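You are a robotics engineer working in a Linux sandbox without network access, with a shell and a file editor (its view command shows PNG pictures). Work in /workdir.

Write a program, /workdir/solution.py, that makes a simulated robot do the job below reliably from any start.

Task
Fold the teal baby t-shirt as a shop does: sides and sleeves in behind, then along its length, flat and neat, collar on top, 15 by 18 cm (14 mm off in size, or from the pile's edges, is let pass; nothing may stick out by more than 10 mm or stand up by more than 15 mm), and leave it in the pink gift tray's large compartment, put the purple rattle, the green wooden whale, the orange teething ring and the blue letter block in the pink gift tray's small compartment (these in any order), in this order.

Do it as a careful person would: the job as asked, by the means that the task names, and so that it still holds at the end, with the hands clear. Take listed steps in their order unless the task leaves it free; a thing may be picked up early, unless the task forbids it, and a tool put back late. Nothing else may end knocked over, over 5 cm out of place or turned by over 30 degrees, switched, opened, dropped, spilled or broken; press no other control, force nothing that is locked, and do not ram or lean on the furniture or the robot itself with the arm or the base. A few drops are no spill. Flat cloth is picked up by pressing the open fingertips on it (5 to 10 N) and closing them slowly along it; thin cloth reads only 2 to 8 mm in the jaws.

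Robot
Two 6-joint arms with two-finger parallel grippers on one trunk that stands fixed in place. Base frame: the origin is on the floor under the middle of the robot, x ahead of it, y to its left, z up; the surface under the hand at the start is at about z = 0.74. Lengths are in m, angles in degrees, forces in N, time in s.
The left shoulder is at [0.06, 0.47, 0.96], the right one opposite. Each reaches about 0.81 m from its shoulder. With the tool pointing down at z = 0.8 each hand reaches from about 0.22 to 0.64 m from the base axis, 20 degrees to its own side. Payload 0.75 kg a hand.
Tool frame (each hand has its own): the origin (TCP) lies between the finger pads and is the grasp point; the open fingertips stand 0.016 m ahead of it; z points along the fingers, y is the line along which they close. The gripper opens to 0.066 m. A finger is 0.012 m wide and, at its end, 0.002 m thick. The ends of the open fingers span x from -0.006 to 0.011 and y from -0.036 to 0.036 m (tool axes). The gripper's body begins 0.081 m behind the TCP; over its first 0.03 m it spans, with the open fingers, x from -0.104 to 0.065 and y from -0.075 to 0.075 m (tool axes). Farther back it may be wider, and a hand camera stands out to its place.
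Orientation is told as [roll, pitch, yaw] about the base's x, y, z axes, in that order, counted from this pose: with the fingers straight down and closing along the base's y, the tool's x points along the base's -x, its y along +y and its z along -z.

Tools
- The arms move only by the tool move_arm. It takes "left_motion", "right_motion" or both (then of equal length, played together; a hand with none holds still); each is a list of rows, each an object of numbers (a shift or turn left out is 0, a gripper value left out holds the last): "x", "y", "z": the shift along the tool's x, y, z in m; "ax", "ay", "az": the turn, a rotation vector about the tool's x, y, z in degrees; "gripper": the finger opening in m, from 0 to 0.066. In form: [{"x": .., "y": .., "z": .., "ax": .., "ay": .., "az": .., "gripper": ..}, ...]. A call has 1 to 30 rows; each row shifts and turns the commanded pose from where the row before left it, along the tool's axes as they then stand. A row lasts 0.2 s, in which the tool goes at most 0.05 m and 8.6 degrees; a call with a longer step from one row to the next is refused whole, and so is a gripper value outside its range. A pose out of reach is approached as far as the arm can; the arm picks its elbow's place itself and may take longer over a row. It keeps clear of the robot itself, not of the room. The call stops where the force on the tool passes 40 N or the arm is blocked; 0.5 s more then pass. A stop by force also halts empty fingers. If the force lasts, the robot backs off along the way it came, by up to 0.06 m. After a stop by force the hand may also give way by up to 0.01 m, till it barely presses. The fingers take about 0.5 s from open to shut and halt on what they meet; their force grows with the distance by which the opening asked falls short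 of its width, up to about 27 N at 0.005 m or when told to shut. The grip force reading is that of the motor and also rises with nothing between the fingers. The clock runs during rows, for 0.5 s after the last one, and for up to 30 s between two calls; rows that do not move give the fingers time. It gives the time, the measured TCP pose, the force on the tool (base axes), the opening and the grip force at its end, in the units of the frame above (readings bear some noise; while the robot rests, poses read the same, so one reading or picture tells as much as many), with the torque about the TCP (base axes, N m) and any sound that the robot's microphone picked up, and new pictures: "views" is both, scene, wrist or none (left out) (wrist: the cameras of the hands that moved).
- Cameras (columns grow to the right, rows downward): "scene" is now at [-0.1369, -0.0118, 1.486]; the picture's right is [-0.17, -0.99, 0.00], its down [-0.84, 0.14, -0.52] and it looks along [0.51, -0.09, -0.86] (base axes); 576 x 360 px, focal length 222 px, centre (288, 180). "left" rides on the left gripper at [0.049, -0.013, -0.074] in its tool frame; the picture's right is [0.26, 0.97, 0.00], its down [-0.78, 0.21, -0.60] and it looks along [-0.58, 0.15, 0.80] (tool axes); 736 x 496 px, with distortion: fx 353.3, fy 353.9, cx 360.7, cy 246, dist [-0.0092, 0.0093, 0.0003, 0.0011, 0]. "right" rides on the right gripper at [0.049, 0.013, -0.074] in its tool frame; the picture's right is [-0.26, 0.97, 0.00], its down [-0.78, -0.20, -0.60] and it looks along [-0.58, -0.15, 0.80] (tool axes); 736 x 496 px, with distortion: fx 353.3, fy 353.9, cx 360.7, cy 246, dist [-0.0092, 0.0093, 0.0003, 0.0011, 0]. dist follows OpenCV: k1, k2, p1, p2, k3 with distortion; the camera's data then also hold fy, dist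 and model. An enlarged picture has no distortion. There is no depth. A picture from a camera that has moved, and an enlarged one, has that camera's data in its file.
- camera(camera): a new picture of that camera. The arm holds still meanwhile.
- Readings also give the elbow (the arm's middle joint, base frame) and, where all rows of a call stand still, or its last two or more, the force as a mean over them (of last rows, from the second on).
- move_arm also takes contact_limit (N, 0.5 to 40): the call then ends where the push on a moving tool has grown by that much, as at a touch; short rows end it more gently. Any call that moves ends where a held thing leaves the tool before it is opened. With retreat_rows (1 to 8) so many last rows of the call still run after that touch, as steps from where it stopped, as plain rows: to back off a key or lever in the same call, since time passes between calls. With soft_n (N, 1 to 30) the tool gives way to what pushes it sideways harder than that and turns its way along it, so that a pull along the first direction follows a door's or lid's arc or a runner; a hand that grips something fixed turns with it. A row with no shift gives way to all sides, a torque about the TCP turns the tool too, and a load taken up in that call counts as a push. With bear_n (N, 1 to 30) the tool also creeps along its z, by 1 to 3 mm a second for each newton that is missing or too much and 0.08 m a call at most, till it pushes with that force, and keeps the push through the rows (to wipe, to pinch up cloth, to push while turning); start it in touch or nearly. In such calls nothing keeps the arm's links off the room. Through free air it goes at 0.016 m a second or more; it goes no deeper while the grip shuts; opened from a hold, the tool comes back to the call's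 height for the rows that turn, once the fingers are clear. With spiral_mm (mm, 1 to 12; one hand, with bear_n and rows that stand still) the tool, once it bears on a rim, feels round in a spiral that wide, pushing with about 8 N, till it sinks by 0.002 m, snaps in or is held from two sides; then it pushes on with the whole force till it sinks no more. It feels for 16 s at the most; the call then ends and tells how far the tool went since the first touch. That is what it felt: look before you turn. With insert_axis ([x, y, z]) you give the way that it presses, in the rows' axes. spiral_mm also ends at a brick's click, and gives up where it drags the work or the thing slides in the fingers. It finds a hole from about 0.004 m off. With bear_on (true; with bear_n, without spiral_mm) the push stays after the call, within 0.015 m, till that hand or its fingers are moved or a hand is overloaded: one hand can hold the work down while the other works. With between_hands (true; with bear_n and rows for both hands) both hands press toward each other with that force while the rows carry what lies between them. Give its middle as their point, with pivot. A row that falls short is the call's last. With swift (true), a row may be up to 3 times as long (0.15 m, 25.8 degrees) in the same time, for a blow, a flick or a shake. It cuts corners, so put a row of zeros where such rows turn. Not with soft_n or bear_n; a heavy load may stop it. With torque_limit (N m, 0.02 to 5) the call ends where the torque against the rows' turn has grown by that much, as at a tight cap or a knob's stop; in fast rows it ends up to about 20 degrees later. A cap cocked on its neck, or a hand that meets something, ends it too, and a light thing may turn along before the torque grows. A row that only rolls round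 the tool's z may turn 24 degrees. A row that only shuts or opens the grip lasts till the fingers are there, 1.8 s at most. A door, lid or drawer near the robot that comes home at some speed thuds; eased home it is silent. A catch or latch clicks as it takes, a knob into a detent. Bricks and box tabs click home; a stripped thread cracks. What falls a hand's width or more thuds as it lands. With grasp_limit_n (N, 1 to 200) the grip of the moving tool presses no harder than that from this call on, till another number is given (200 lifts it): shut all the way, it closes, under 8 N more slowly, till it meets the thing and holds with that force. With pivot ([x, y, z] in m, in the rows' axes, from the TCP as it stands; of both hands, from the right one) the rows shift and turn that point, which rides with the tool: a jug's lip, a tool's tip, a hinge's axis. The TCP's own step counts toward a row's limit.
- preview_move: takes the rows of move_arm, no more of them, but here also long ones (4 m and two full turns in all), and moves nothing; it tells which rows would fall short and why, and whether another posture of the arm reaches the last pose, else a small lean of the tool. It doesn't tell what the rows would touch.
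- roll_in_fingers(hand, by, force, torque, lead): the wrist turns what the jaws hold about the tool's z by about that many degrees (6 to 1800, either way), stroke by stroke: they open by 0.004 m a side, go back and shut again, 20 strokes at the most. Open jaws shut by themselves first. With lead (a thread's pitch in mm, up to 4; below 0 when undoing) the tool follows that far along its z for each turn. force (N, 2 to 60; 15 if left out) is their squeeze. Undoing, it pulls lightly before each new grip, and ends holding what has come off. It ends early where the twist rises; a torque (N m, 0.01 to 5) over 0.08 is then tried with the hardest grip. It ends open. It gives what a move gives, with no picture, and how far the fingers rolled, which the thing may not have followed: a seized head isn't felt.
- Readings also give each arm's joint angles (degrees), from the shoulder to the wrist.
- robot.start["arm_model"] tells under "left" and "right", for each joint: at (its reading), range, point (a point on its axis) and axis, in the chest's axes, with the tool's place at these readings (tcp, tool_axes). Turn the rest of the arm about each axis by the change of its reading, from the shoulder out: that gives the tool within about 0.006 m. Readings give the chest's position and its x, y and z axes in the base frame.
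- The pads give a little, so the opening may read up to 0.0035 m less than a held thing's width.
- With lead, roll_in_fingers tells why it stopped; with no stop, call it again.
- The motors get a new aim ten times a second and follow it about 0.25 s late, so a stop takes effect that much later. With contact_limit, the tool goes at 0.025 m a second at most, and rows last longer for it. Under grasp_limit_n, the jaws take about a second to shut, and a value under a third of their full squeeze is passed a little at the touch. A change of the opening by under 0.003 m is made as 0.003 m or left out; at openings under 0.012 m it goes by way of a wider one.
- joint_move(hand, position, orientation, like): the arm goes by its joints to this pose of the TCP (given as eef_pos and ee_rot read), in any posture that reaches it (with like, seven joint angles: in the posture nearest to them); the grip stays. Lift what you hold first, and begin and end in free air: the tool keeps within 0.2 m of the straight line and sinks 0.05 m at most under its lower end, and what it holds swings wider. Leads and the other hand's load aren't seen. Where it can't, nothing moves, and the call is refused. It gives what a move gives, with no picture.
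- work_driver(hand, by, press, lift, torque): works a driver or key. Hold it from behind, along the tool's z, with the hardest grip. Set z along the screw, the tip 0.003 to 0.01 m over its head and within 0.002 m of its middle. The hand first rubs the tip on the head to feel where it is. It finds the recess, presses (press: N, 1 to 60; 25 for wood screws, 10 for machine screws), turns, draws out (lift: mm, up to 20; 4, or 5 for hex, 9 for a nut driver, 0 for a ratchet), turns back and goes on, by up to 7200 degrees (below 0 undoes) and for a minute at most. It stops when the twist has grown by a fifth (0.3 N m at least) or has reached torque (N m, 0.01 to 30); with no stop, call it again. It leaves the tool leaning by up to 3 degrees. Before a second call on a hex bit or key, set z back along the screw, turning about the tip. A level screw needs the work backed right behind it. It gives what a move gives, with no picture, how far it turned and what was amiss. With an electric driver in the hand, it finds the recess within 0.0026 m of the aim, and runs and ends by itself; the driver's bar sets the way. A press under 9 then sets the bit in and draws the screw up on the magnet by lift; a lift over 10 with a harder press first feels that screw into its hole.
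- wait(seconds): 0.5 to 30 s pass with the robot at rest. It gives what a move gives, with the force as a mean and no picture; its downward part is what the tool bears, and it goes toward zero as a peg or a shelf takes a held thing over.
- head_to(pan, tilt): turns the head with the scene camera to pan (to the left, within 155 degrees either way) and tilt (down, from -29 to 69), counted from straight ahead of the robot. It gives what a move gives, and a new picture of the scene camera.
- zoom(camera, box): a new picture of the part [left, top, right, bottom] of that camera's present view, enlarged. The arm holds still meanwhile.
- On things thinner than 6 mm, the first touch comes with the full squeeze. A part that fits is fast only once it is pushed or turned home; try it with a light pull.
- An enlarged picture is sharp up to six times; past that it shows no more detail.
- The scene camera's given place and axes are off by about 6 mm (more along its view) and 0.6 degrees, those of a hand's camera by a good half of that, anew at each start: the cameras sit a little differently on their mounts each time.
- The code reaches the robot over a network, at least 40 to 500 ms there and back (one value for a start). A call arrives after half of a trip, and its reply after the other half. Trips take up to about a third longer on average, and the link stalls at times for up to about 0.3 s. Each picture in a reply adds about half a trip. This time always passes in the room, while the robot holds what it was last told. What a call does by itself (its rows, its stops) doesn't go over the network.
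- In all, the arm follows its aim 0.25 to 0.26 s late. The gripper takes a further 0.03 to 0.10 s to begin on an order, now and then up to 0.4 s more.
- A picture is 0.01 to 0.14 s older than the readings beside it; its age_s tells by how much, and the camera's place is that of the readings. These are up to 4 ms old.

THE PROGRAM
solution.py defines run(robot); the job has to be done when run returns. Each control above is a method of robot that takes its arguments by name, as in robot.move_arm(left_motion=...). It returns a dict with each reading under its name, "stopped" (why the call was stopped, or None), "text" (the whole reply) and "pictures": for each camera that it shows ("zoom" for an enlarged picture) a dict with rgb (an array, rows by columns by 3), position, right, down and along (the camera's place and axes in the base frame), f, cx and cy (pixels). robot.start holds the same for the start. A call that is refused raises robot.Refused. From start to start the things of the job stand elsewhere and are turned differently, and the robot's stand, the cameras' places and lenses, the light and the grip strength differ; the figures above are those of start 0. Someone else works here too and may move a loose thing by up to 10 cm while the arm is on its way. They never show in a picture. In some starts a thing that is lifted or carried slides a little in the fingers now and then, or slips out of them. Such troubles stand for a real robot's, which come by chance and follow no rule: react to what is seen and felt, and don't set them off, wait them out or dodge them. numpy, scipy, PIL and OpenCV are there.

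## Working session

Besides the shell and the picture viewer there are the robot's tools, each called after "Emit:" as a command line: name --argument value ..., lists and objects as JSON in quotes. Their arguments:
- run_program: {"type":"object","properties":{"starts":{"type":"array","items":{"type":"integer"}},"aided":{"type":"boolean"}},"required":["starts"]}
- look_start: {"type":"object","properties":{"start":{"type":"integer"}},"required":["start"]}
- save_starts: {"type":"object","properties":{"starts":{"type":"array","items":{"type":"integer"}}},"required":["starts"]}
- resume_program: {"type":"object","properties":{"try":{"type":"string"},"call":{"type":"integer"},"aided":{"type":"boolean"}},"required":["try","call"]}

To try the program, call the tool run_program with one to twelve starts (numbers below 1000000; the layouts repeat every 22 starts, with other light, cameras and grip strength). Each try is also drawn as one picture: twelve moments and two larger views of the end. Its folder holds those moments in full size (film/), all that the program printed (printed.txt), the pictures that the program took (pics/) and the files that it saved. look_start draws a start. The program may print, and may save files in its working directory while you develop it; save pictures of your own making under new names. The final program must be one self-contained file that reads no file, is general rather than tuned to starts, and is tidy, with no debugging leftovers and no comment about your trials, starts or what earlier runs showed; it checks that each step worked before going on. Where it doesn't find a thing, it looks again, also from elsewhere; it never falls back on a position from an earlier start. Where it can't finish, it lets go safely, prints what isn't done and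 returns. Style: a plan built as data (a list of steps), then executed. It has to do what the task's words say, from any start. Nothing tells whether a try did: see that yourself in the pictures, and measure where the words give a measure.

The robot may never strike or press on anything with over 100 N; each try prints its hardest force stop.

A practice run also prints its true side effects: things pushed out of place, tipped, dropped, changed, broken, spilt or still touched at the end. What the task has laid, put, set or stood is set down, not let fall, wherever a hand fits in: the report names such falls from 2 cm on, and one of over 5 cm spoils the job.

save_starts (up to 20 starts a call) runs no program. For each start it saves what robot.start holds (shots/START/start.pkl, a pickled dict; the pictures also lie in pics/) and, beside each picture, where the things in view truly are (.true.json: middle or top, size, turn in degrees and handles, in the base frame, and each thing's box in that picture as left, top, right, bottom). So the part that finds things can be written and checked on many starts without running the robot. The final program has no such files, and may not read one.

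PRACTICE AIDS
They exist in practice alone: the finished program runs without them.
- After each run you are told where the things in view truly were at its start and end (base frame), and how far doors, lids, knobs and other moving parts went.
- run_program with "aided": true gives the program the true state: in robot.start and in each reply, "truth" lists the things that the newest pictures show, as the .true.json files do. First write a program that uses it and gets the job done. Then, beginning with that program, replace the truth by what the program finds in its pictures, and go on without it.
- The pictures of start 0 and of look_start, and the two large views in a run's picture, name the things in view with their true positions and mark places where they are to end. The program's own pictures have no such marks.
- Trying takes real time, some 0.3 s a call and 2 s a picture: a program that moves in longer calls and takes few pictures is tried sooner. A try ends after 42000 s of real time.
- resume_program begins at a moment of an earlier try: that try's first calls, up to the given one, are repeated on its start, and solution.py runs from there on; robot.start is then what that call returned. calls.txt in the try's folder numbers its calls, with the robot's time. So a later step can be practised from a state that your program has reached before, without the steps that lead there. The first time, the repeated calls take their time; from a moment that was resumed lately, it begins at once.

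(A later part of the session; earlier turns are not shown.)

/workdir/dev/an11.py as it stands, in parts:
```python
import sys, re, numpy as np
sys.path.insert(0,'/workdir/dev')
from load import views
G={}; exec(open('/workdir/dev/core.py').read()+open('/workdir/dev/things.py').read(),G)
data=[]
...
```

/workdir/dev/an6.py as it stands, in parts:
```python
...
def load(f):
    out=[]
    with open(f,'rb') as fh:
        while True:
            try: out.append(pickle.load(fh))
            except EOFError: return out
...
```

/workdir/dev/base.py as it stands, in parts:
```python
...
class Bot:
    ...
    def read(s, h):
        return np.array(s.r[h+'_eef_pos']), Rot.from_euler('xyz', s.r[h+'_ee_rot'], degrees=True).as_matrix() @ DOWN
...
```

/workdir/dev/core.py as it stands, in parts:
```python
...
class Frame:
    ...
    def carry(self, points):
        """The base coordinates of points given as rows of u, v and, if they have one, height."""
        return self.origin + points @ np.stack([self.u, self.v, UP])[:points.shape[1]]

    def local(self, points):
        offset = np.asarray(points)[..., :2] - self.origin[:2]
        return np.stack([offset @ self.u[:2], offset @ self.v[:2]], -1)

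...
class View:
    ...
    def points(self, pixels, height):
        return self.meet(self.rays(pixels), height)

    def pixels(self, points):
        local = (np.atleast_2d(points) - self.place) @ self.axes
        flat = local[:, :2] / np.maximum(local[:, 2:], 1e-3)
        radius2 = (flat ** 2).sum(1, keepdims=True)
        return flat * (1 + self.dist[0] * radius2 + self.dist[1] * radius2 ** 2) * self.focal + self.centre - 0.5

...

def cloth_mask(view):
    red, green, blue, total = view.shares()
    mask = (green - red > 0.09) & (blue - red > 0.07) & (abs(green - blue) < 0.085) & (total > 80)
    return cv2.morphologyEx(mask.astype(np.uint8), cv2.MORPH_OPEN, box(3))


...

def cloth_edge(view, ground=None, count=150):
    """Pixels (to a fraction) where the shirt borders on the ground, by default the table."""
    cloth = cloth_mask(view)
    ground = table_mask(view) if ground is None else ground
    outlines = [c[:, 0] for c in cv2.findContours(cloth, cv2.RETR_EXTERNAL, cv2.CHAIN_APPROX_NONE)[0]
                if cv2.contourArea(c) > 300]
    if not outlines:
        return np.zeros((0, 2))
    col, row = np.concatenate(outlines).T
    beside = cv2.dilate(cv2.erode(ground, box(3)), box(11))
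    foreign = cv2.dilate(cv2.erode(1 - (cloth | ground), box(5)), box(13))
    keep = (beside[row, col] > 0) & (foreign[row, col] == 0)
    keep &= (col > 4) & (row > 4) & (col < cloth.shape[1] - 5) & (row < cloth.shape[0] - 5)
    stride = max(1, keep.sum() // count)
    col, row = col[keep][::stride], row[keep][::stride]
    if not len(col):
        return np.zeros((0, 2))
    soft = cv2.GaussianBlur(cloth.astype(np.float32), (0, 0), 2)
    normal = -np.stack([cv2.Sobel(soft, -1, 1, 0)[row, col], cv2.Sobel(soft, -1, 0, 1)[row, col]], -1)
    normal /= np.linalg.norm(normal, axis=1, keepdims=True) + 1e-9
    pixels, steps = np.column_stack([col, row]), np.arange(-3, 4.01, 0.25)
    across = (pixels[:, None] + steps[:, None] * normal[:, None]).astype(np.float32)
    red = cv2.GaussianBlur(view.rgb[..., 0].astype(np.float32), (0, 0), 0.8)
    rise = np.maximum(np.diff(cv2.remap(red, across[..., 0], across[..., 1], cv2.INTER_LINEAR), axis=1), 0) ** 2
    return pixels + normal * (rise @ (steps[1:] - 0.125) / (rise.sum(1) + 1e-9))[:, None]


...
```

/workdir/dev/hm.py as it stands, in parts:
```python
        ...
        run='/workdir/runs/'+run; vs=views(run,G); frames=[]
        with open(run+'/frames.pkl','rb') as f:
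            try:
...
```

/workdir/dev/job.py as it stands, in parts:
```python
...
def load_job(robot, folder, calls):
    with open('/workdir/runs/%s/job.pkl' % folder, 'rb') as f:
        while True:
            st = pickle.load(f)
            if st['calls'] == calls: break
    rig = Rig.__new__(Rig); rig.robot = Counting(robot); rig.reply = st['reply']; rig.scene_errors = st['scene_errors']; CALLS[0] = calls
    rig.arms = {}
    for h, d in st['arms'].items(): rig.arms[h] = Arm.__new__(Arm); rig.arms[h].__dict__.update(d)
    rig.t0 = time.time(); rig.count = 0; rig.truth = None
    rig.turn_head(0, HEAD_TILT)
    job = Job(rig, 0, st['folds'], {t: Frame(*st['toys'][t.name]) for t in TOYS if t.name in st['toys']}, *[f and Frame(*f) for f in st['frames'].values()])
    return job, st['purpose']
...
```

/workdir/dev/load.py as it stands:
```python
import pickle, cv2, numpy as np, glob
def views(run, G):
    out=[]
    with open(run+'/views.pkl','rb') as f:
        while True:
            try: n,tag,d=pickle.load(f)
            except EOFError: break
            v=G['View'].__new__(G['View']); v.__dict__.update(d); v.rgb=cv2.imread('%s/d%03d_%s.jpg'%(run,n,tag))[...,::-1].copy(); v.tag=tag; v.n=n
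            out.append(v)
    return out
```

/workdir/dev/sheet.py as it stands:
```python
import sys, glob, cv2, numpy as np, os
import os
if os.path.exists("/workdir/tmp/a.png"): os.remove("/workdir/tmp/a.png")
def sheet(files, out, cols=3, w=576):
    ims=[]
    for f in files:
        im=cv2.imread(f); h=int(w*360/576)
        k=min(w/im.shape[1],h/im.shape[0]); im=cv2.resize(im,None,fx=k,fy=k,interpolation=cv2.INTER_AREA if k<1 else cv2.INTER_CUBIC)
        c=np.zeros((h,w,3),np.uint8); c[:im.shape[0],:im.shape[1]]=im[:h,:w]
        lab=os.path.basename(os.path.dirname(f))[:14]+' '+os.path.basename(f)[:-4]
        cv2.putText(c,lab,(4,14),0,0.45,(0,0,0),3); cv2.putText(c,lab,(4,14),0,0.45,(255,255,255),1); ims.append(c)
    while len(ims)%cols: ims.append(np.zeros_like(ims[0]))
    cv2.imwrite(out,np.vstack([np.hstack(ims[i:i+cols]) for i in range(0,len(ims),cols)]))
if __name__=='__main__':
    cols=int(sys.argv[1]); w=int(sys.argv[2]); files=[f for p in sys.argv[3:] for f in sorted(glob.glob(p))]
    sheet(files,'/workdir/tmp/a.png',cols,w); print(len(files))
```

View /workdir/tmp/a.png

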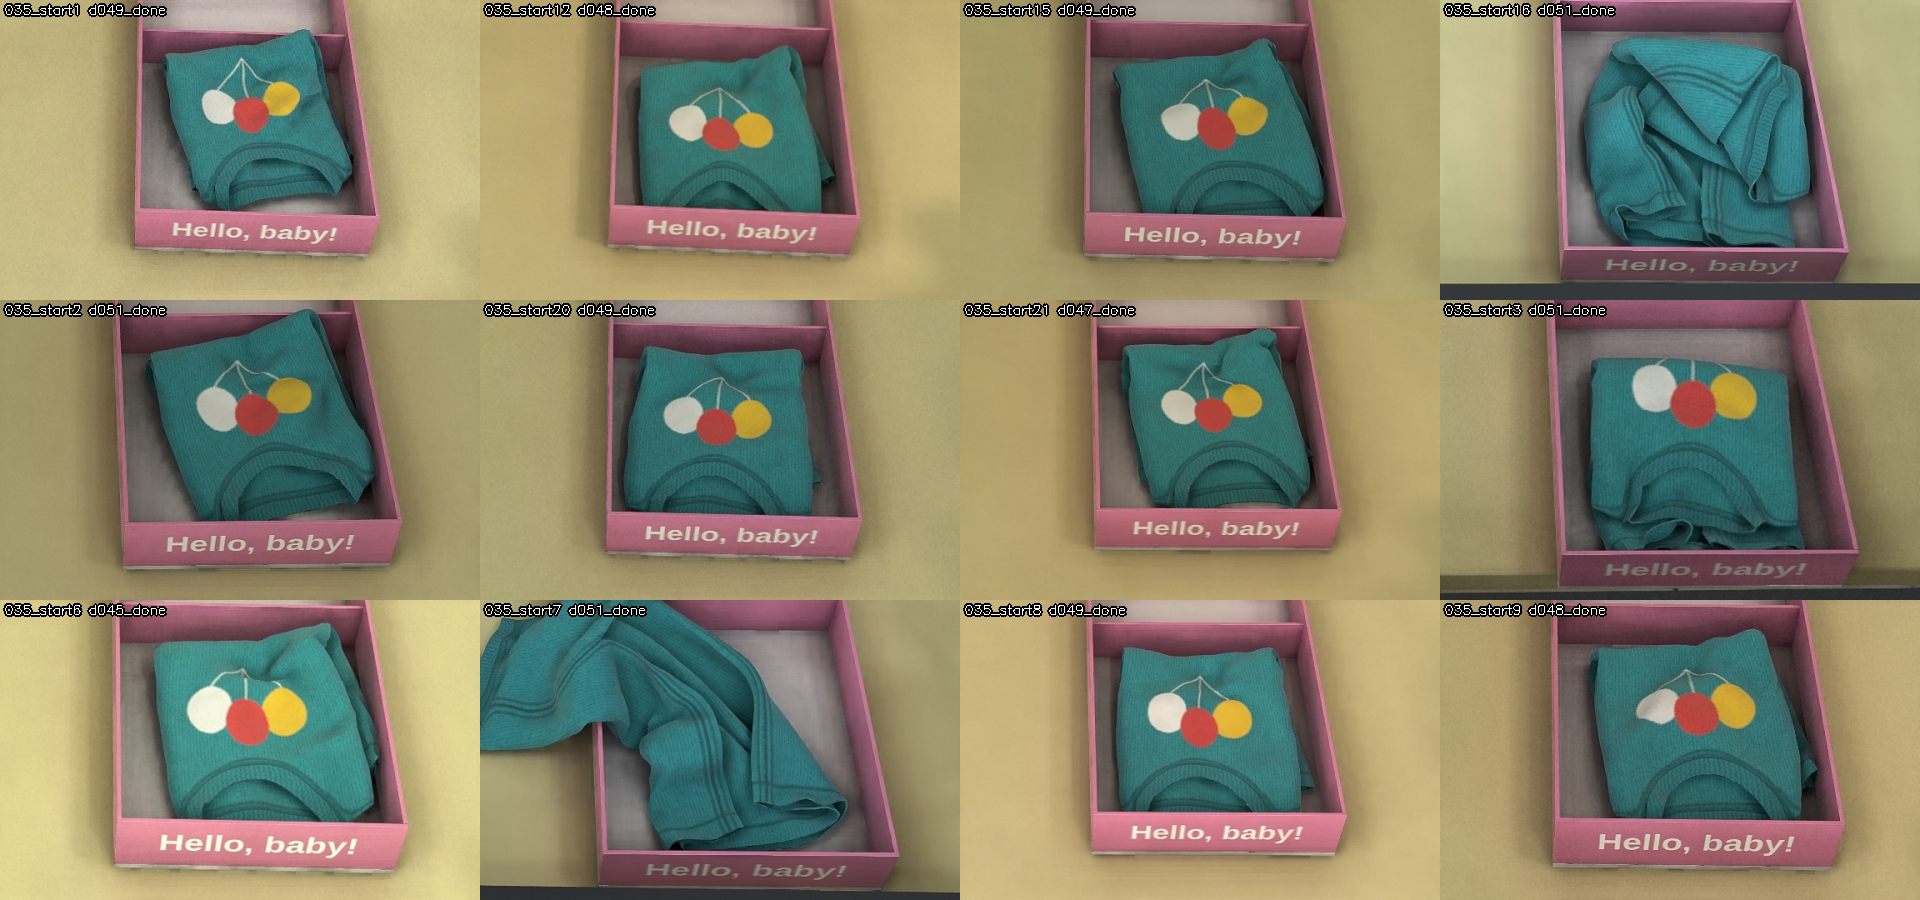

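```bash
cd /workdir; f=""; for s in 12 20 2 9; do for t in shut_r half hang rim in; do f="$f $(ls runs/035_start$s/d???_$t.jpg | tail -1)"; done; done; python3 dev/sheet.py 5 390 $f; sed -n '/STEP lay/,/STEP bring the tray/p' runs/035_start2/log.txt | grep -v '^# tray' | cut -c1-170 | tail -32
```

```text
20
# truth top 0.777 corners [ -5 -68] [160 -62] [154  71] [ 9 74] own [159 -20   4] [172  19   2] [ 65 -34  13] [86 56 11] neck [157   0]
lower     w1918 t240.7 | r [ 538 -439  826] e[-2  0  1] r[1 1 0] F[-6 -1  2] o29.9 g0 
lower     w1919 t241.8 | r [ 543 -439  803] e[3 1 1] r[1 0 0] F[1 0 4] o29.9 g0 
drag_tray w1920 t243.2 | r [ 544 -438  771] e[4 1 1] r[1 0 0] F[2 0 3] o29.9 g0 
drag_tray w1922 t245.8 | r [ 543 -437  769] e[ 3  3 -1] r[1 0 0] F[-3  0  2] o2.5 g17 
drag_tray w1929 t251.4 | r [ 603 -223  770] e[1 0 0] r[1 0 0] F[-13  -7   1] o2.8 g17 
drag_tray w1930 t253.4 | r [ 603 -223  770] e[1 0 0] r[1 0 0] F[2 1 0] o23.7 g0 
withdraw  w1931 t254.7 | r [ 599 -225  832] e[ -4  -2 -18] r[0 2 0] F[13  6 -2] o23.7 g0 
park      w1933 t257.5 | r [ 302 -458  968] e[ 2  2 -2] r[1 0 0] F[6 0 1] o23.7 g0 
# pack Frame(0.2684, -0.1356, 1.0) len 0.181 wid 0.153
# truth top 0.777 corners [ -5 -68] [160 -62] [154  71] [ 9 74] own [159 -20   4] [172  19   2] [ 65 -34  13] [86 56 11] neck [157   0]
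lower     w1936 t261.3 | r [ 280 -133  791] e[2 2 7] r[1 0 0] F[2 2 2] o35.7 g0 
lower     w1943 t262.2 | r [ 279 -135  769] e[1 0 1] r[1 0 0] F[2 1 2] o35.7 g0 
lower     w1963 t263.3 | r [ 279 -135  756] e[ 1  0 -1] r[1 0 0] F[-1  0  3] o35.7 g0 
press     w1994 t264.7 | r [ 279 -135  748] e[2 3 2] r[ 1 -1  0] F[1 0 6] o35.7 g0 
press     w2017 t265.6 | r [ 279 -135  746] e[4 5 5] r[ 2 -1  0] F[ 0 -1 12] o35.9 g0 
pinch     w2149 t268.3 | r [ 283 -135  747] e[7 5 6] r[ 2 -2  0] F[ 1 -1 14] o4.6 g33 
ease_off  w2210 t269.4 | r [ 280 -139  759] e[-3 -4 -6] r[-1  0  0] F[ 0  1 -6] o4.6 g33 
lay_in    w2334 t272.1 | r [ 336 -139  840] e[ -2  -4 -10] r[-1  1  0] F[-1  0 -6] o4.6 g33 
# truth top 0.870 corners [ 56 -65] [160 -68] [148  55] [23 44] own [148 -26   4] [158  14   2] [ 86 -46  56] [74 40 24] neck [144  -7]
lay_in    w2481 t275.6 | r [ 498 -131  856] e[-3 -1  1] r[0 0 0] F[-12  -7  -2] o4.6 g33 
# truth top 0.891 corners [-135  -88] [-62 -63] [-73  68] [-142   57] own [-134  -41   21] [-117   -1    2] [-99 -45  83] [-117   42   62] neck [-133  -18]
lay_in    w2594 t277.8 | r [ 581 -127  820] e[-1  3  6] r[1 0 0] F[1 0 3] o4.6 g33 
# truth top 0.850 corners [-95 -75] [ 28 -67] [16 73] [-104   32] own [-53 -53  11] [-82   4   9] [  2 -50  39] [-18  40  15] neck [-93 -27]
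lay_in    w2700 t279.9 | r [ 627 -127  771] e[-4  2  0] r[0 1 0] F[-4 -2  2] o4.6 g33 
settle    w2738 t280.7 | r [ 632 -130  772] e[ 1 -1  1] r[1 0 0] F[-14  -9   2] o4.6 g33 
# truth top 0.807 corners [-44 -90] [ 75 -67] [67 71] [-76  38] own [-30 -52  14] [-61   5  10] [ 34 -49  17] [ 7 40 19] neck [-65 -28]
lay_in    w2797 t282.1 | r [ 637 -132  772] e[ 1 -2 -5] r[0 1 0] F[ 7  6 -1] o32.4 g0 
lay_in    w2854 t284.5 | r [ 619 -131  853] e[ -2  -2 -17] r[0 1 0] F[10  8 -4] o32.4 g0 
park      w2856 t287.7 | r [ 303 -460  967] e[ 3  0 -3] r[1 0 0] F[6 0 0] o32.4 g0 
# truth top 0.801 corners [-44 -90] [100 -63] [82 71] [-77  39] own [-31 -52  13] [-61   5  10] [ 33 -50  18] [ 7 40 19] neck [-66 -28]
# STEP bring the tray to the toys 0
```

View /workdir/tmp/a.png

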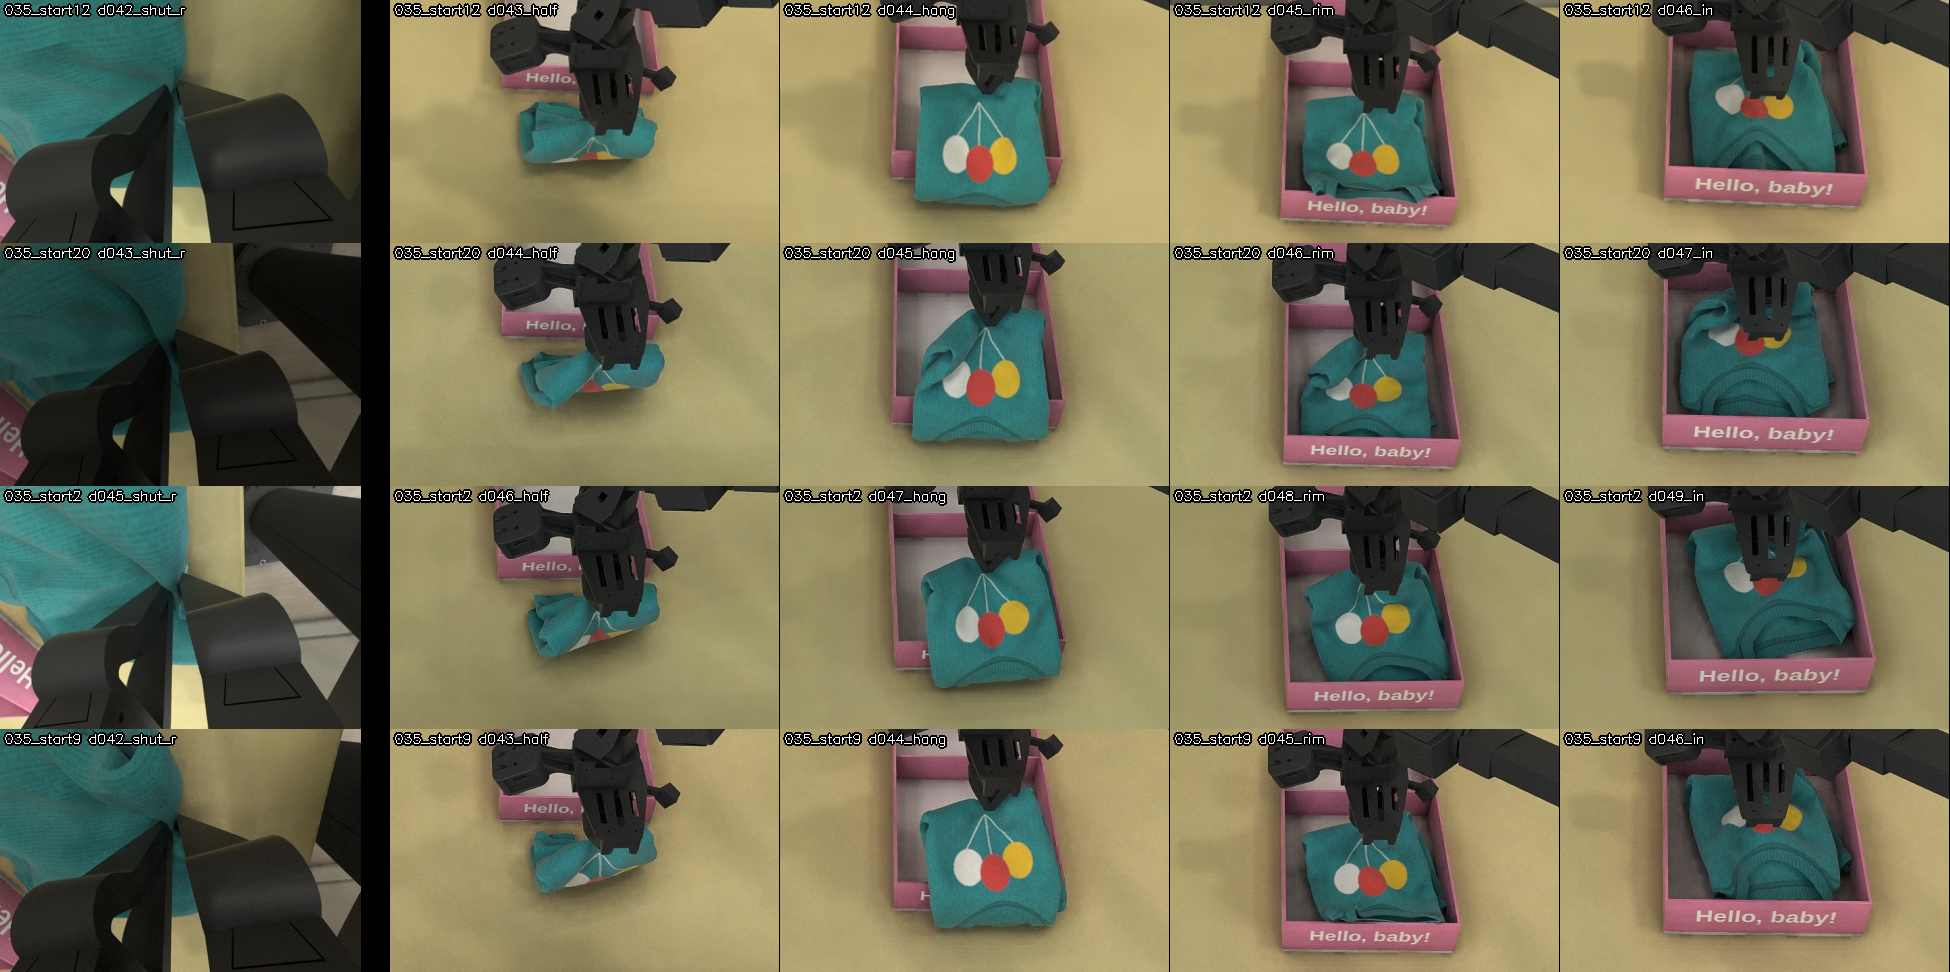

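```bash
cd /workdir; cat > dev/ph.py <<'E'
import re,sys,glob,numpy as np
for run in sys.argv[1:]:
  for d in sorted(glob.glob('runs/%s_start*'%run)):
    step='';out=[]
    for l in open(d+'/log.txt').read().split('\n'):
        if l.startswith('# STEP'): step=l[7:]
        if l.startswith('# truth') and step.startswith('lay'):
            n=[int(x) for x in re.findall(r'-?\d+',l.split('corners')[1])]
            o=np.array(n[8:20]).reshape(4,3); out.append('%3d/%3d'%(np.linalg.norm(o[1]-o[0]), n[21]-(o[0,1]+o[1,1])/2))
    print(d[5:].ljust(12),*out[1:])
E
python3 dev/ph.py 031 032 035
cat > dev/ortho.py <<'E'
import sys, pickle, cv2, numpy as np, glob
sys.path.insert(0,'/workdir/dev')
from load import views
G={}; exec(open('/workdir/dev/core.py').read(),G)
tiles=[]
for run in [d for a in sys.argv[1:] for d in sorted(glob.glob('/workdir/runs/%s*'%a if '_' not in a else '/workdir/runs/'+a))]:
    try: tag,*fr=pickle.load(open(run+'/frames.pkl','rb'))
    except Exception: continue
    w=[x for x in views(run,G) if x.tag.startswith('top_')][-2]; fr=G['Frame'](*fr); res=0.0006
    u=np.arange(0.125,-0.125,-res); v=np.arange(0.105,-0.105,-res); U,V=np.meshgrid(u,v,indexing='ij')
    px=w.pixels(fr.carry(np.c_[U.ravel(),V.ravel(),np.full(U.size,0.014)])).astype(np.float32).reshape(*U.shape,2)
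    im=cv2.remap(w.rgb,px[...,0],px[...,1],1); W=type('V',(),{'rgb':im,'shares':G['View'].shares})()
    m=G['cloth_mask'](W); cs=cv2.findContours(m,cv2.RETR_EXTERNAL,cv2.CHAIN_APPROX_NONE)[0]; c=max(cs,key=cv2.contourArea)
    r=cv2.minAreaRect(c); im=cv2.convertScaleAbs(im[...,::-1],alpha=1.35); cv2.polylines(im,[cv2.boxPoints(r).astype(int)],True,(255,255,255),1)
    cv2.putText(im,'%s %dx%d'%(run.split('/')[-1].replace('start',''),*sorted(np.array(r[1])*res*1000)),(4,16),0,0.55,(0,0,0),2); tiles.append(im)
n=min(len(tiles),5 if len(tiles) not in (6,11,12) else 6)
while len(tiles)%n: tiles.append(0*tiles[0])
cv2.imwrite('/workdir/tmp/a.png',np.vstack([np.hstack(tiles[i:i+n]) for i in range(0,len(tiles),n)]))
E
python3 dev/ortho.py 032 035_start{1,12,15,2,20,21,6,8,9}
```

```text
031_start12   25/-18  69/-12  70/ -7  70/ -8
031_start16   41/ -4  54/  5  56/  1  57/  1
031_start3    40/ -5  71/ -5  76/ -8  75/ -7
031_start7    38/ -4  61/  0  62/ -7  63/ -7
032_start1    29/ -5  60/  6  62/  5  62/  5
032_start12   33/ -3  68/ 19  69/ 17  69/ 17
032_start20   36/ 12  69/ 23  73/ 26  71/ 26
032_start9    41/ -3  60/  3  63/  1  62/  2
035_start1    43/ -2  44/ -3  47/  0  50/ -4  52/ -4  52/ -5
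035_start12   39/ -1  39/  0  43/  4  33/ 11  32/ 14  32/ 17
035_start15   40/ -6  38/ -5  46/  0  49/  6  52/  5  52/  6
035_start16   57/ -7  59/-15  53/-58  51/-57  49/-61  51/-50  40/-54
035_start2    41/  0  41/ -1  47/  3  63/ -2  65/ -4  64/ -4
035_start20   24/  3  26/  4  28/  6  49/  9  50/  9  50/ 11
035_start21   37/ -1  37/ -1  42/  0  52/ -8  52/ -8  54/ -7
035_start3    61/ -4  55/ -5  50/ -7  52/ -7  56/ -7  51/ -5  31/  4
035_start6    38/ -4  48/  2  44/ 13  61/ 12  67/ 15  68/ 15
035_start7    50/ -4  62/  0  66/ -7  60/168  51/178  46/181  32/188
035_start8    30/  4  32/  4  33/  7  46/  7  46/ 12  47/ 12
035_start9    40/ -7  43/ -6  50/  0  55/ -1  58/  0  60/  0
```

View /workdir/tmp/a.png

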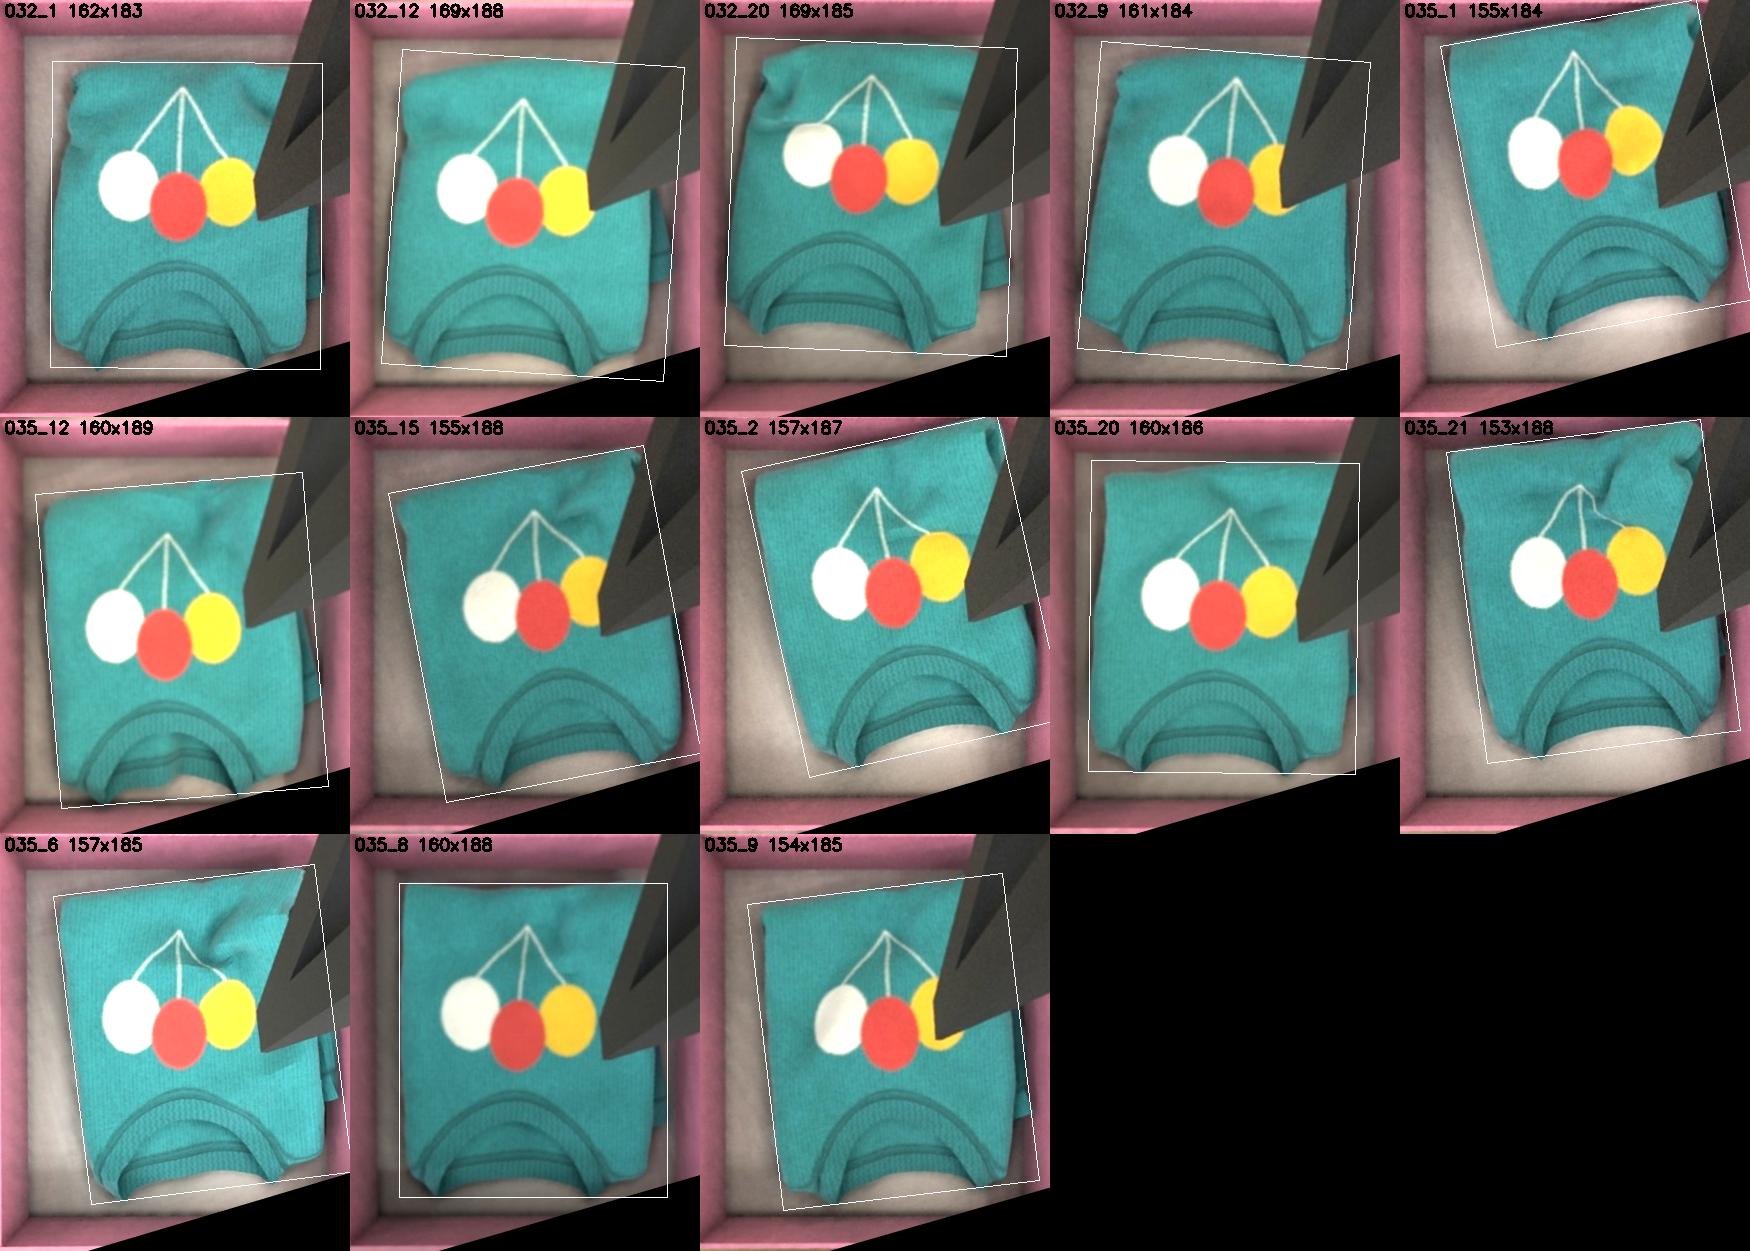

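```bash
cd /workdir; cat > dev/ph.py <<'E'
import re,sys,glob,numpy as np
print('per phase: sep / lateral off / hem beyond neck (R,L) / extent')
for run in sys.argv[1:]:
  for d in sorted(glob.glob('runs/%s_start*'%run)):
    step='';out=[]
    for l in open(d+'/log.txt').read().split('\n'):
        if l.startswith('# STEP'): step=l[7:]
        if l.startswith('# truth') and step.startswith('lay'):
            n=[int(x) for x in re.findall(r'-?\d+',l.split('corners')[1])]
            c=np.array(n[:8]).reshape(4,2); o=np.array(n[8:20]).reshape(4,3); k=np.array(n[20:22]); s=np.sign(k[0]-c[:,0].mean())
            out.append('%3d/%3d/(%3d,%3d)/%3d top%s'%(np.linalg.norm(o[1]-o[0]), n[21]-(o[0,1]+o[1,1])/2, s*(o[0,0]-k[0]), s*(o[1,0]-k[0]), abs(k[0]-np.sort(s*c[:,0])[:2].mean()*s), l.split()[3]))
    if out: print(d[5:].ljust(12),out[1], '->', out[-1])
E
python3 dev/ph.py 031 032 035 | grep -v 'start16 .*/-5\|035_start7'; grep '# truth' runs/032_start1/log.txt | tail -9 | cut -c1-160
```

```text
per phase: sep / lateral off / hem beyond neck (R,L) / extent
031_start12   25/-18/(-18, -5)/164 top0.772 ->  70/ -8/(-30,-41)/164 top0.782
031_start16   41/ -4/(  2, 22)/151 top0.779 ->  57/  1/(-16, -2)/154 top0.778
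031_start3    40/ -5/(-11,  5)/159 top0.774 ->  75/ -7/(-28,-16)/161 top0.775
031_start7    38/ -4/(  3, 14)/157 top0.769 ->  63/ -7/(-15,-17)/161 top0.780
032_start1    29/ -5/( 14, 27)/149 top0.775 ->  62/  5/(-22, -9)/158 top0.780
032_start12   33/ -3/( -3, 21)/151 top0.777 ->  69/ 17/(-33,-10)/165 top0.776
032_start20   36/ 12/( 18, 26)/145 top0.778 ->  71/ 26/(-15,  0)/152 top0.784
032_start9    41/ -3/( 16, 24)/151 top0.775 ->  62/  2/( -6, -7)/156 top0.777
035_start1    43/ -2/(  9, 21)/149 top0.776 ->  52/ -5/(-24, -3)/155 top0.801
035_start12   39/ -1/(-16, -7)/160 top0.775 ->  32/ 17/(-34,-22)/164 top0.795
035_start15   40/ -6/( -4,  3)/158 top0.774 ->  52/  6/(-28,-12)/155 top0.791
035_start2    41/  0/(  2, 15)/155 top0.777 ->  64/ -4/(-35, -5)/157 top0.801
035_start20   24/  3/( -6, -1)/160 top0.773 ->  50/ 11/(-24,-17)/160 top0.790
035_start21   37/ -1/( -3, 11)/155 top0.774 ->  54/ -7/(-27,-14)/156 top0.796
035_start3    61/ -4/( 16, 11)/136 top0.781 ->  31/  4/( 23,  7)/127 top0.782
035_start6    38/ -4/( -3, 11)/150 top0.779 ->  68/ 15/(-35, -8)/163 top0.796
035_start8    30/  4/( -5,  5)/158 top0.777 ->  47/ 12/(-27,-13)/166 top0.787
035_start9    40/ -7/( -3,  4)/158 top0.775 ->  60/  0/(-22, -3)/159 top0.782
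# truth top 0.776 corners [153 -59] [156  59] [-11  64] [ -6 -78] own [154 -11   2] [167  18   2] [ 62 -58  11] [69 52 13] neck [140  -2]
# truth top 0.776 corners [155 -57] [155  61] [-12  62] [ -4 -79] own [154  -9   2] [166  20   2] [ 63 -59  11] [68 52 13] neck [140  -1]
# truth top 0.775 corners [ -1 -74] [146 -70] [165  62] [-5 69] own [160  -7   2] [172  20   1] [ 67 -55  10] [75 56 13] neck [146   1]
# truth top 0.775 corners [ -2 -74] [145 -70] [165  61] [-5 69] own [159  -8   2] [172  19   1] [ 66 -55  10] [74 56 13] neck [145   1]
# truth top 0.775 corners [ -2 -74] [145 -70] [164  62] [-6 69] own [159  -7   2] [172  19   1] [ 67 -55  10] [74 56 13] neck [145   1]
# truth top 0.822 corners [-110  -65] [ 17 -79] [17 57] [-110   69] own [-89 -33  11] [-103   26   16] [-48 -57  19] [-40  51  14] neck [-109    3]
# truth top 0.784 corners [ 60 -80] [63 58] [-79  70] [-79 -75] own [-66 -35  12] [-78  26  14] [-14 -59  17] [-12  49  18] neck [-87   1]
# truth top 0.780 corners [ 66 -78] [68 58] [-85  70] [-85 -75] own [-69 -35  11] [-82  26  13] [-19 -59  17] [-17  49  17] neck [-91   1]
# truth top 0.780 corners [ 68 -80] [69 57] [-82  68] [-83 -78] own [-68 -38  11] [-81  24  13] [-18 -62  17] [-15  48  17] neck [-89  -2]
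```

```bash
cd /workdir; python3 dev/hm.py 032_start1 032_start12 032_start9 035_start9 035_start20 035_start8
```

```text
s/032_start1 top pct [15. 30. 39. 43.] profile [-2, 11, 14, 19, 23, 27, 28, 30, 31, 31, 30, 27, 34, 34, 38, 40, 39, 36, 30, 24]
/032_start12 top pct [12. 28. 37. 41.] profile [1, 8, 14, 18, 22, 25, 27, 31, 33, 32, 30, 30, 32, 34, 34, 32, 34, 37, 32, 26]
s/032_start9 top pct [14. 27. 34. 38.] profile [1, 6, 12, 16, 17, 20, 23, 26, 27, 32, 32, 31, 32, 33, 33, 34, 32, 33, 31, 24]
s/035_start9 top pct [14. 30. 37. 41.] profile [3, 3, 10, 16, 22, 27, 30, 31, 34, 36, 36, 34, 37, 34, 31, 31, 32, 33, 31, 19]
/035_start20 top pct [11. 27. 37. 49.] profile [0, 2, 7, 13, 17, 22, 25, 27, 27, 27, 27, 28, 28, 30, 31, 31, 33, 34, 36, 22]
s/035_start8 top pct [ 5. 27. 38. 45.] profile [-2, 5, 28, 17, 22, 25, 27, 27, 27, 28, 28, 31, 32, 33, 33, 34, 33, 38, 33, 13]
```

View /workdir/tmp/a.png

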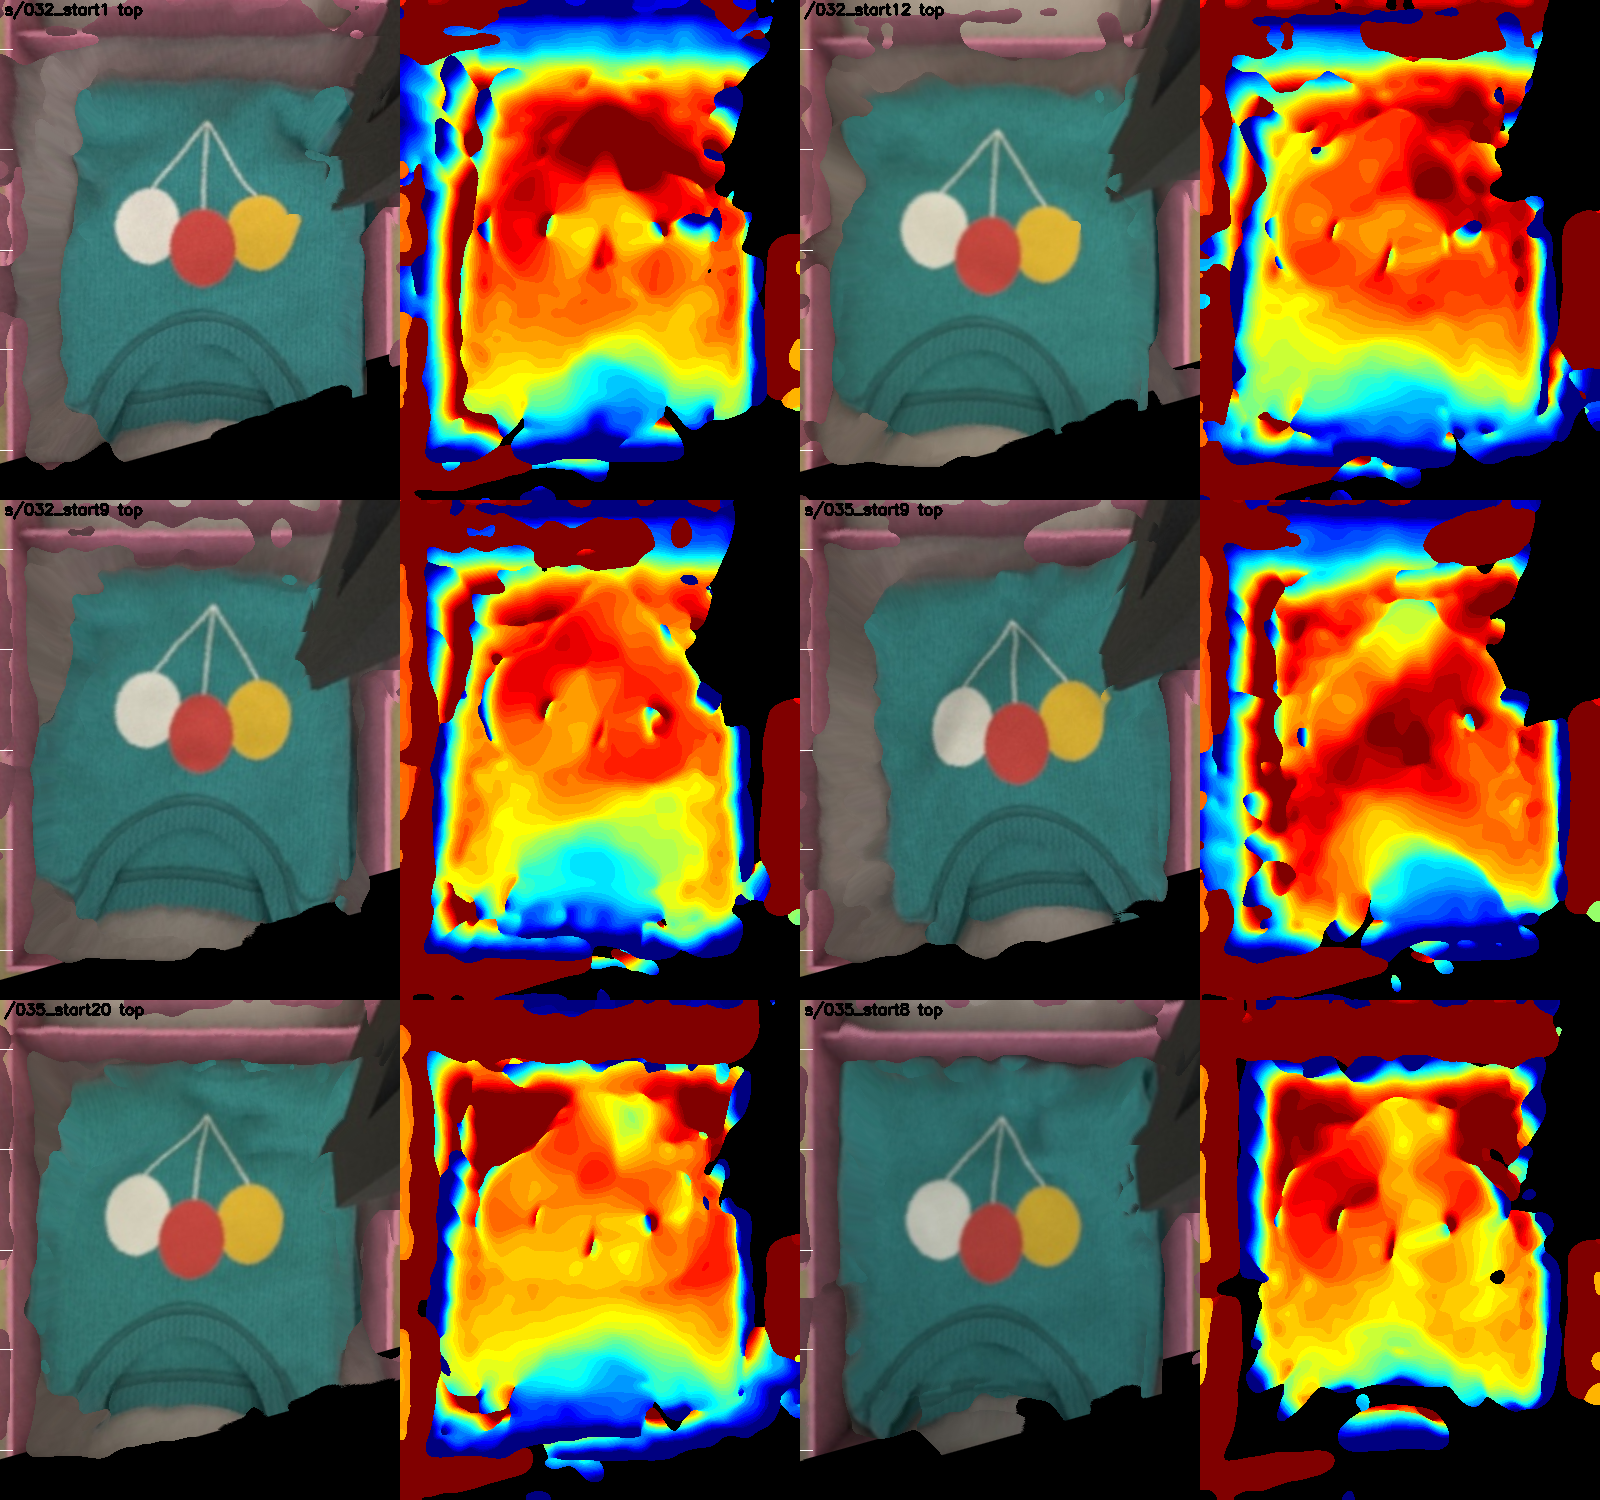

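```bash
cd /workdir; cat dev/load.py; cat > dev/an12.py <<'E'
import sys, pickle, cv2, numpy as np, glob, re
sys.path.insert(0,'/workdir/dev')
from load import views
G={}; exec(open('/workdir/dev/core.py').read(),G)
for run in [d for a in sys.argv[1:] for d in sorted(glob.glob('/workdir/runs/%s_*'%a))]:
    L=open(run+'/log.txt').read(); 
    if 'STEP lay' not in L: continue
    L=L[L.rindex('STEP lay'):].split('# STEP')[0]
    if '# pack' not in L or 'pinch ' not in L: continue
    fr=G['Frame'](*map(float,re.findall(r'# pack Frame\((.*?)\)',L)[-1].split(',')))
    w=[x for x in views(run,G) if x.tag=='pack'][-1]
    p=fr.local(w.points(G['cloth_edge'](w,1-G['cloth_mask'](w),800),0.748))
    edge=[np.median(p[(abs(p[:,1]-v)<0.01)&(p[:,0]<0.03),0])*1000 for v in (0.045,0,-0.045)]
    def tips(l):
        return [np.r_[fr.local(np.array(list(map(float,m[0].split())))/1000)*1000, float(m[0].split()[2])-740, float(m[1].split()[2]), float(m[2])] for m in re.findall(r'\| [lr] \[(.*?)\].*?F\[(.*?)\] o([\d.]+)',l)]
    ls=L.split('\n'); pr=tips([l for l in ls if l.startswith('press')][-1]); pi=tips([l for l in ls if l.startswith('pinch')][-1]); eo=tips([l for l in ls if l.startswith('ease')][-1])
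    offs=[]
    for l in ls:
        if l.startswith('# truth'):
            n=[int(x) for x in re.findall(r'-?\d+',l.split('corners')[1])]; o=np.array(n[8:20]).reshape(4,3); offs.append(n[21]-(o[0,1]+o[1,1])/2)
    print(run[-11:], 'edge L,M,R',np.round(edge,1),'press',*[np.round(t).astype(int) for t in pr],'shut',*[np.round(t[[0,2,4]],1) for t in pi],'depth L-R %.1f'%(pr[0][0]-edge[0]-pr[1][0]+edge[2]),'d_off %.0f'%(offs[-1]-offs[1]))
E
python3 dev/an12.py 027 028 030 031 032; nproc
```

```text
import pickle, cv2, numpy as np, glob
def views(run, G):
    out=[]
    with open(run+'/views.pkl','rb') as f:
        while True:
            try: n,tag,d=pickle.load(f)
            except EOFError: break
            v=G['View'].__new__(G['View']); v.__dict__.update(d); v.rgb=cv2.imread('%s/d%03d_%s.jpg'%(run,n,tag))[...,::-1].copy(); v.tag=tag; v.n=n
            out.append(v)
    return out
2Traceback (most recent call last):
  File "/workdir/dev/an12.py", line 16, in <module>
    ls=L.split('\n'); pr=tips([l for l in ls if l.startswith('press')][-1]); pi=tips([l for l in ls if l.startswith('pinch')][-1]); eo=tips([l for l in ls if l.startswith('ease')][-1])
                                                                                                                                            ~~~~~~~~~~~~~~~~~~~~~~~~~~~~~~~~~~~~~~~^^^^
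IndexError: list index out of range
```

```bash
cd /workdir; sed -i "s/; eo=tips(\[l for l in ls if l.startswith('ease')\]\[-1\])//" dev/an12.py; python3 dev/an12.py 027 028 030 031 032
```

```text
027_start27 edge L,M,R [ 2.8  0.1 -2.2] press [11 44 11 15 37] [ 10 -46   9   8  37] shut [ 8.2 17.   6.2] [ 9.7 11.   7.3] depth L-R -3.8 d_off -7
027_start34 edge L,M,R [ 0.2  0.9 -0.1] press [ 7 44 11 13 30] [  7 -44  10   8  30] shut [ 2.8 18.   6.6] [ 6.2 14.   6.4] depth L-R -1.0 d_off 34
028_start27 edge L,M,R [-0.2  0.4  2.6] press [11 50 11  9 32] [ 10 -50  10  14  32] shut [14.  14.   5.6] [14.3 12.   4.2] depth L-R 3.5 d_off 12
028_start34 edge L,M,R [ 0.5 -0.3  1.8] press [11 48 13 12 32] [ 11 -51  10  12  32] shut [11.7 13.   4.6] [14.5 11.   2.8] depth L-R 0.5 d_off 20
/030_start2 edge L,M,R [ 2.  -0.9  0.4] press [ 6 44 12 12 26] [  7 -44  13  12  27] shut [ 8.  11.   3.2] [10.  13.   3.7] depth L-R -2.8 d_off 2
/030_start7 edge L,M,R [ 4.1  0.1 -0.9] press [10 46 12 11 32] [ 10 -44  12  12  32] shut [11.6 12.   6.7] [13.1 12.   7.4] depth L-R -5.6 d_off 1
031_start12 edge L,M,R [ 1.3 -0.8  2.8] press [ 8 43 12  8 32] [  9 -43  11   9  32] shut [ 7.7 13.   7. ] [ 8.1 12.   6.7] depth L-R 0.1 d_off 10
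031_start16 edge L,M,R [ 0.4 -0.9  2.8] press [10 46 13 11 32] [ 11 -44  13  11  32] shut [11.2 13.   7.2] [11.8 13.   7.7] depth L-R 1.8 d_off 5
/031_start3 edge L,M,R [ 0.5 -0.4  0.1] press [ 9 43 13 11 32] [  9 -43  13  12  32] shut [11.7 14.   5.1] [10.9 13.   5.6] depth L-R -0.6 d_off -2
/031_start7 edge L,M,R [ 2.6 -0.7  0.6] press [ 8 47 12 12 32] [ 10 -45  12  13  32] shut [10.8 12.   4.6] [13.6 13.   8.3] depth L-R -3.7 d_off -3
/032_start1 edge L,M,R [-0.1 -0.4  1.4] press [ 8 47 11 14 32] [  9 -47  12  13  32] shut [11. 13.  5.] [ 9.6 14.   4.3] depth L-R 0.9 d_off 10
032_start12 edge L,M,R [ 1.7  0.3 -0.6] press [ 9 42 13 11 31] [ 10 -44  12   7  32] shut [10.5 13.   6.4] [10.1 12.   5.3] depth L-R -3.1 d_off 20
032_start20 edge L,M,R [ 2.9 -1.3  1.2] press [ 9 48 13 14 32] [  9 -49  14  14  32] shut [11.3 16.   6.5] [13.2 15.   6.2] depth L-R -1.8 d_off 14
/032_start9 edge L,M,R [-0.8 -0.6  2.6] press [ 9 45 13 13 32] [  7 -46  12  15  32] shut [11.8 13.   5.3] [ 9. 12.  7.] depth L-R 5.2 d_off 6
```

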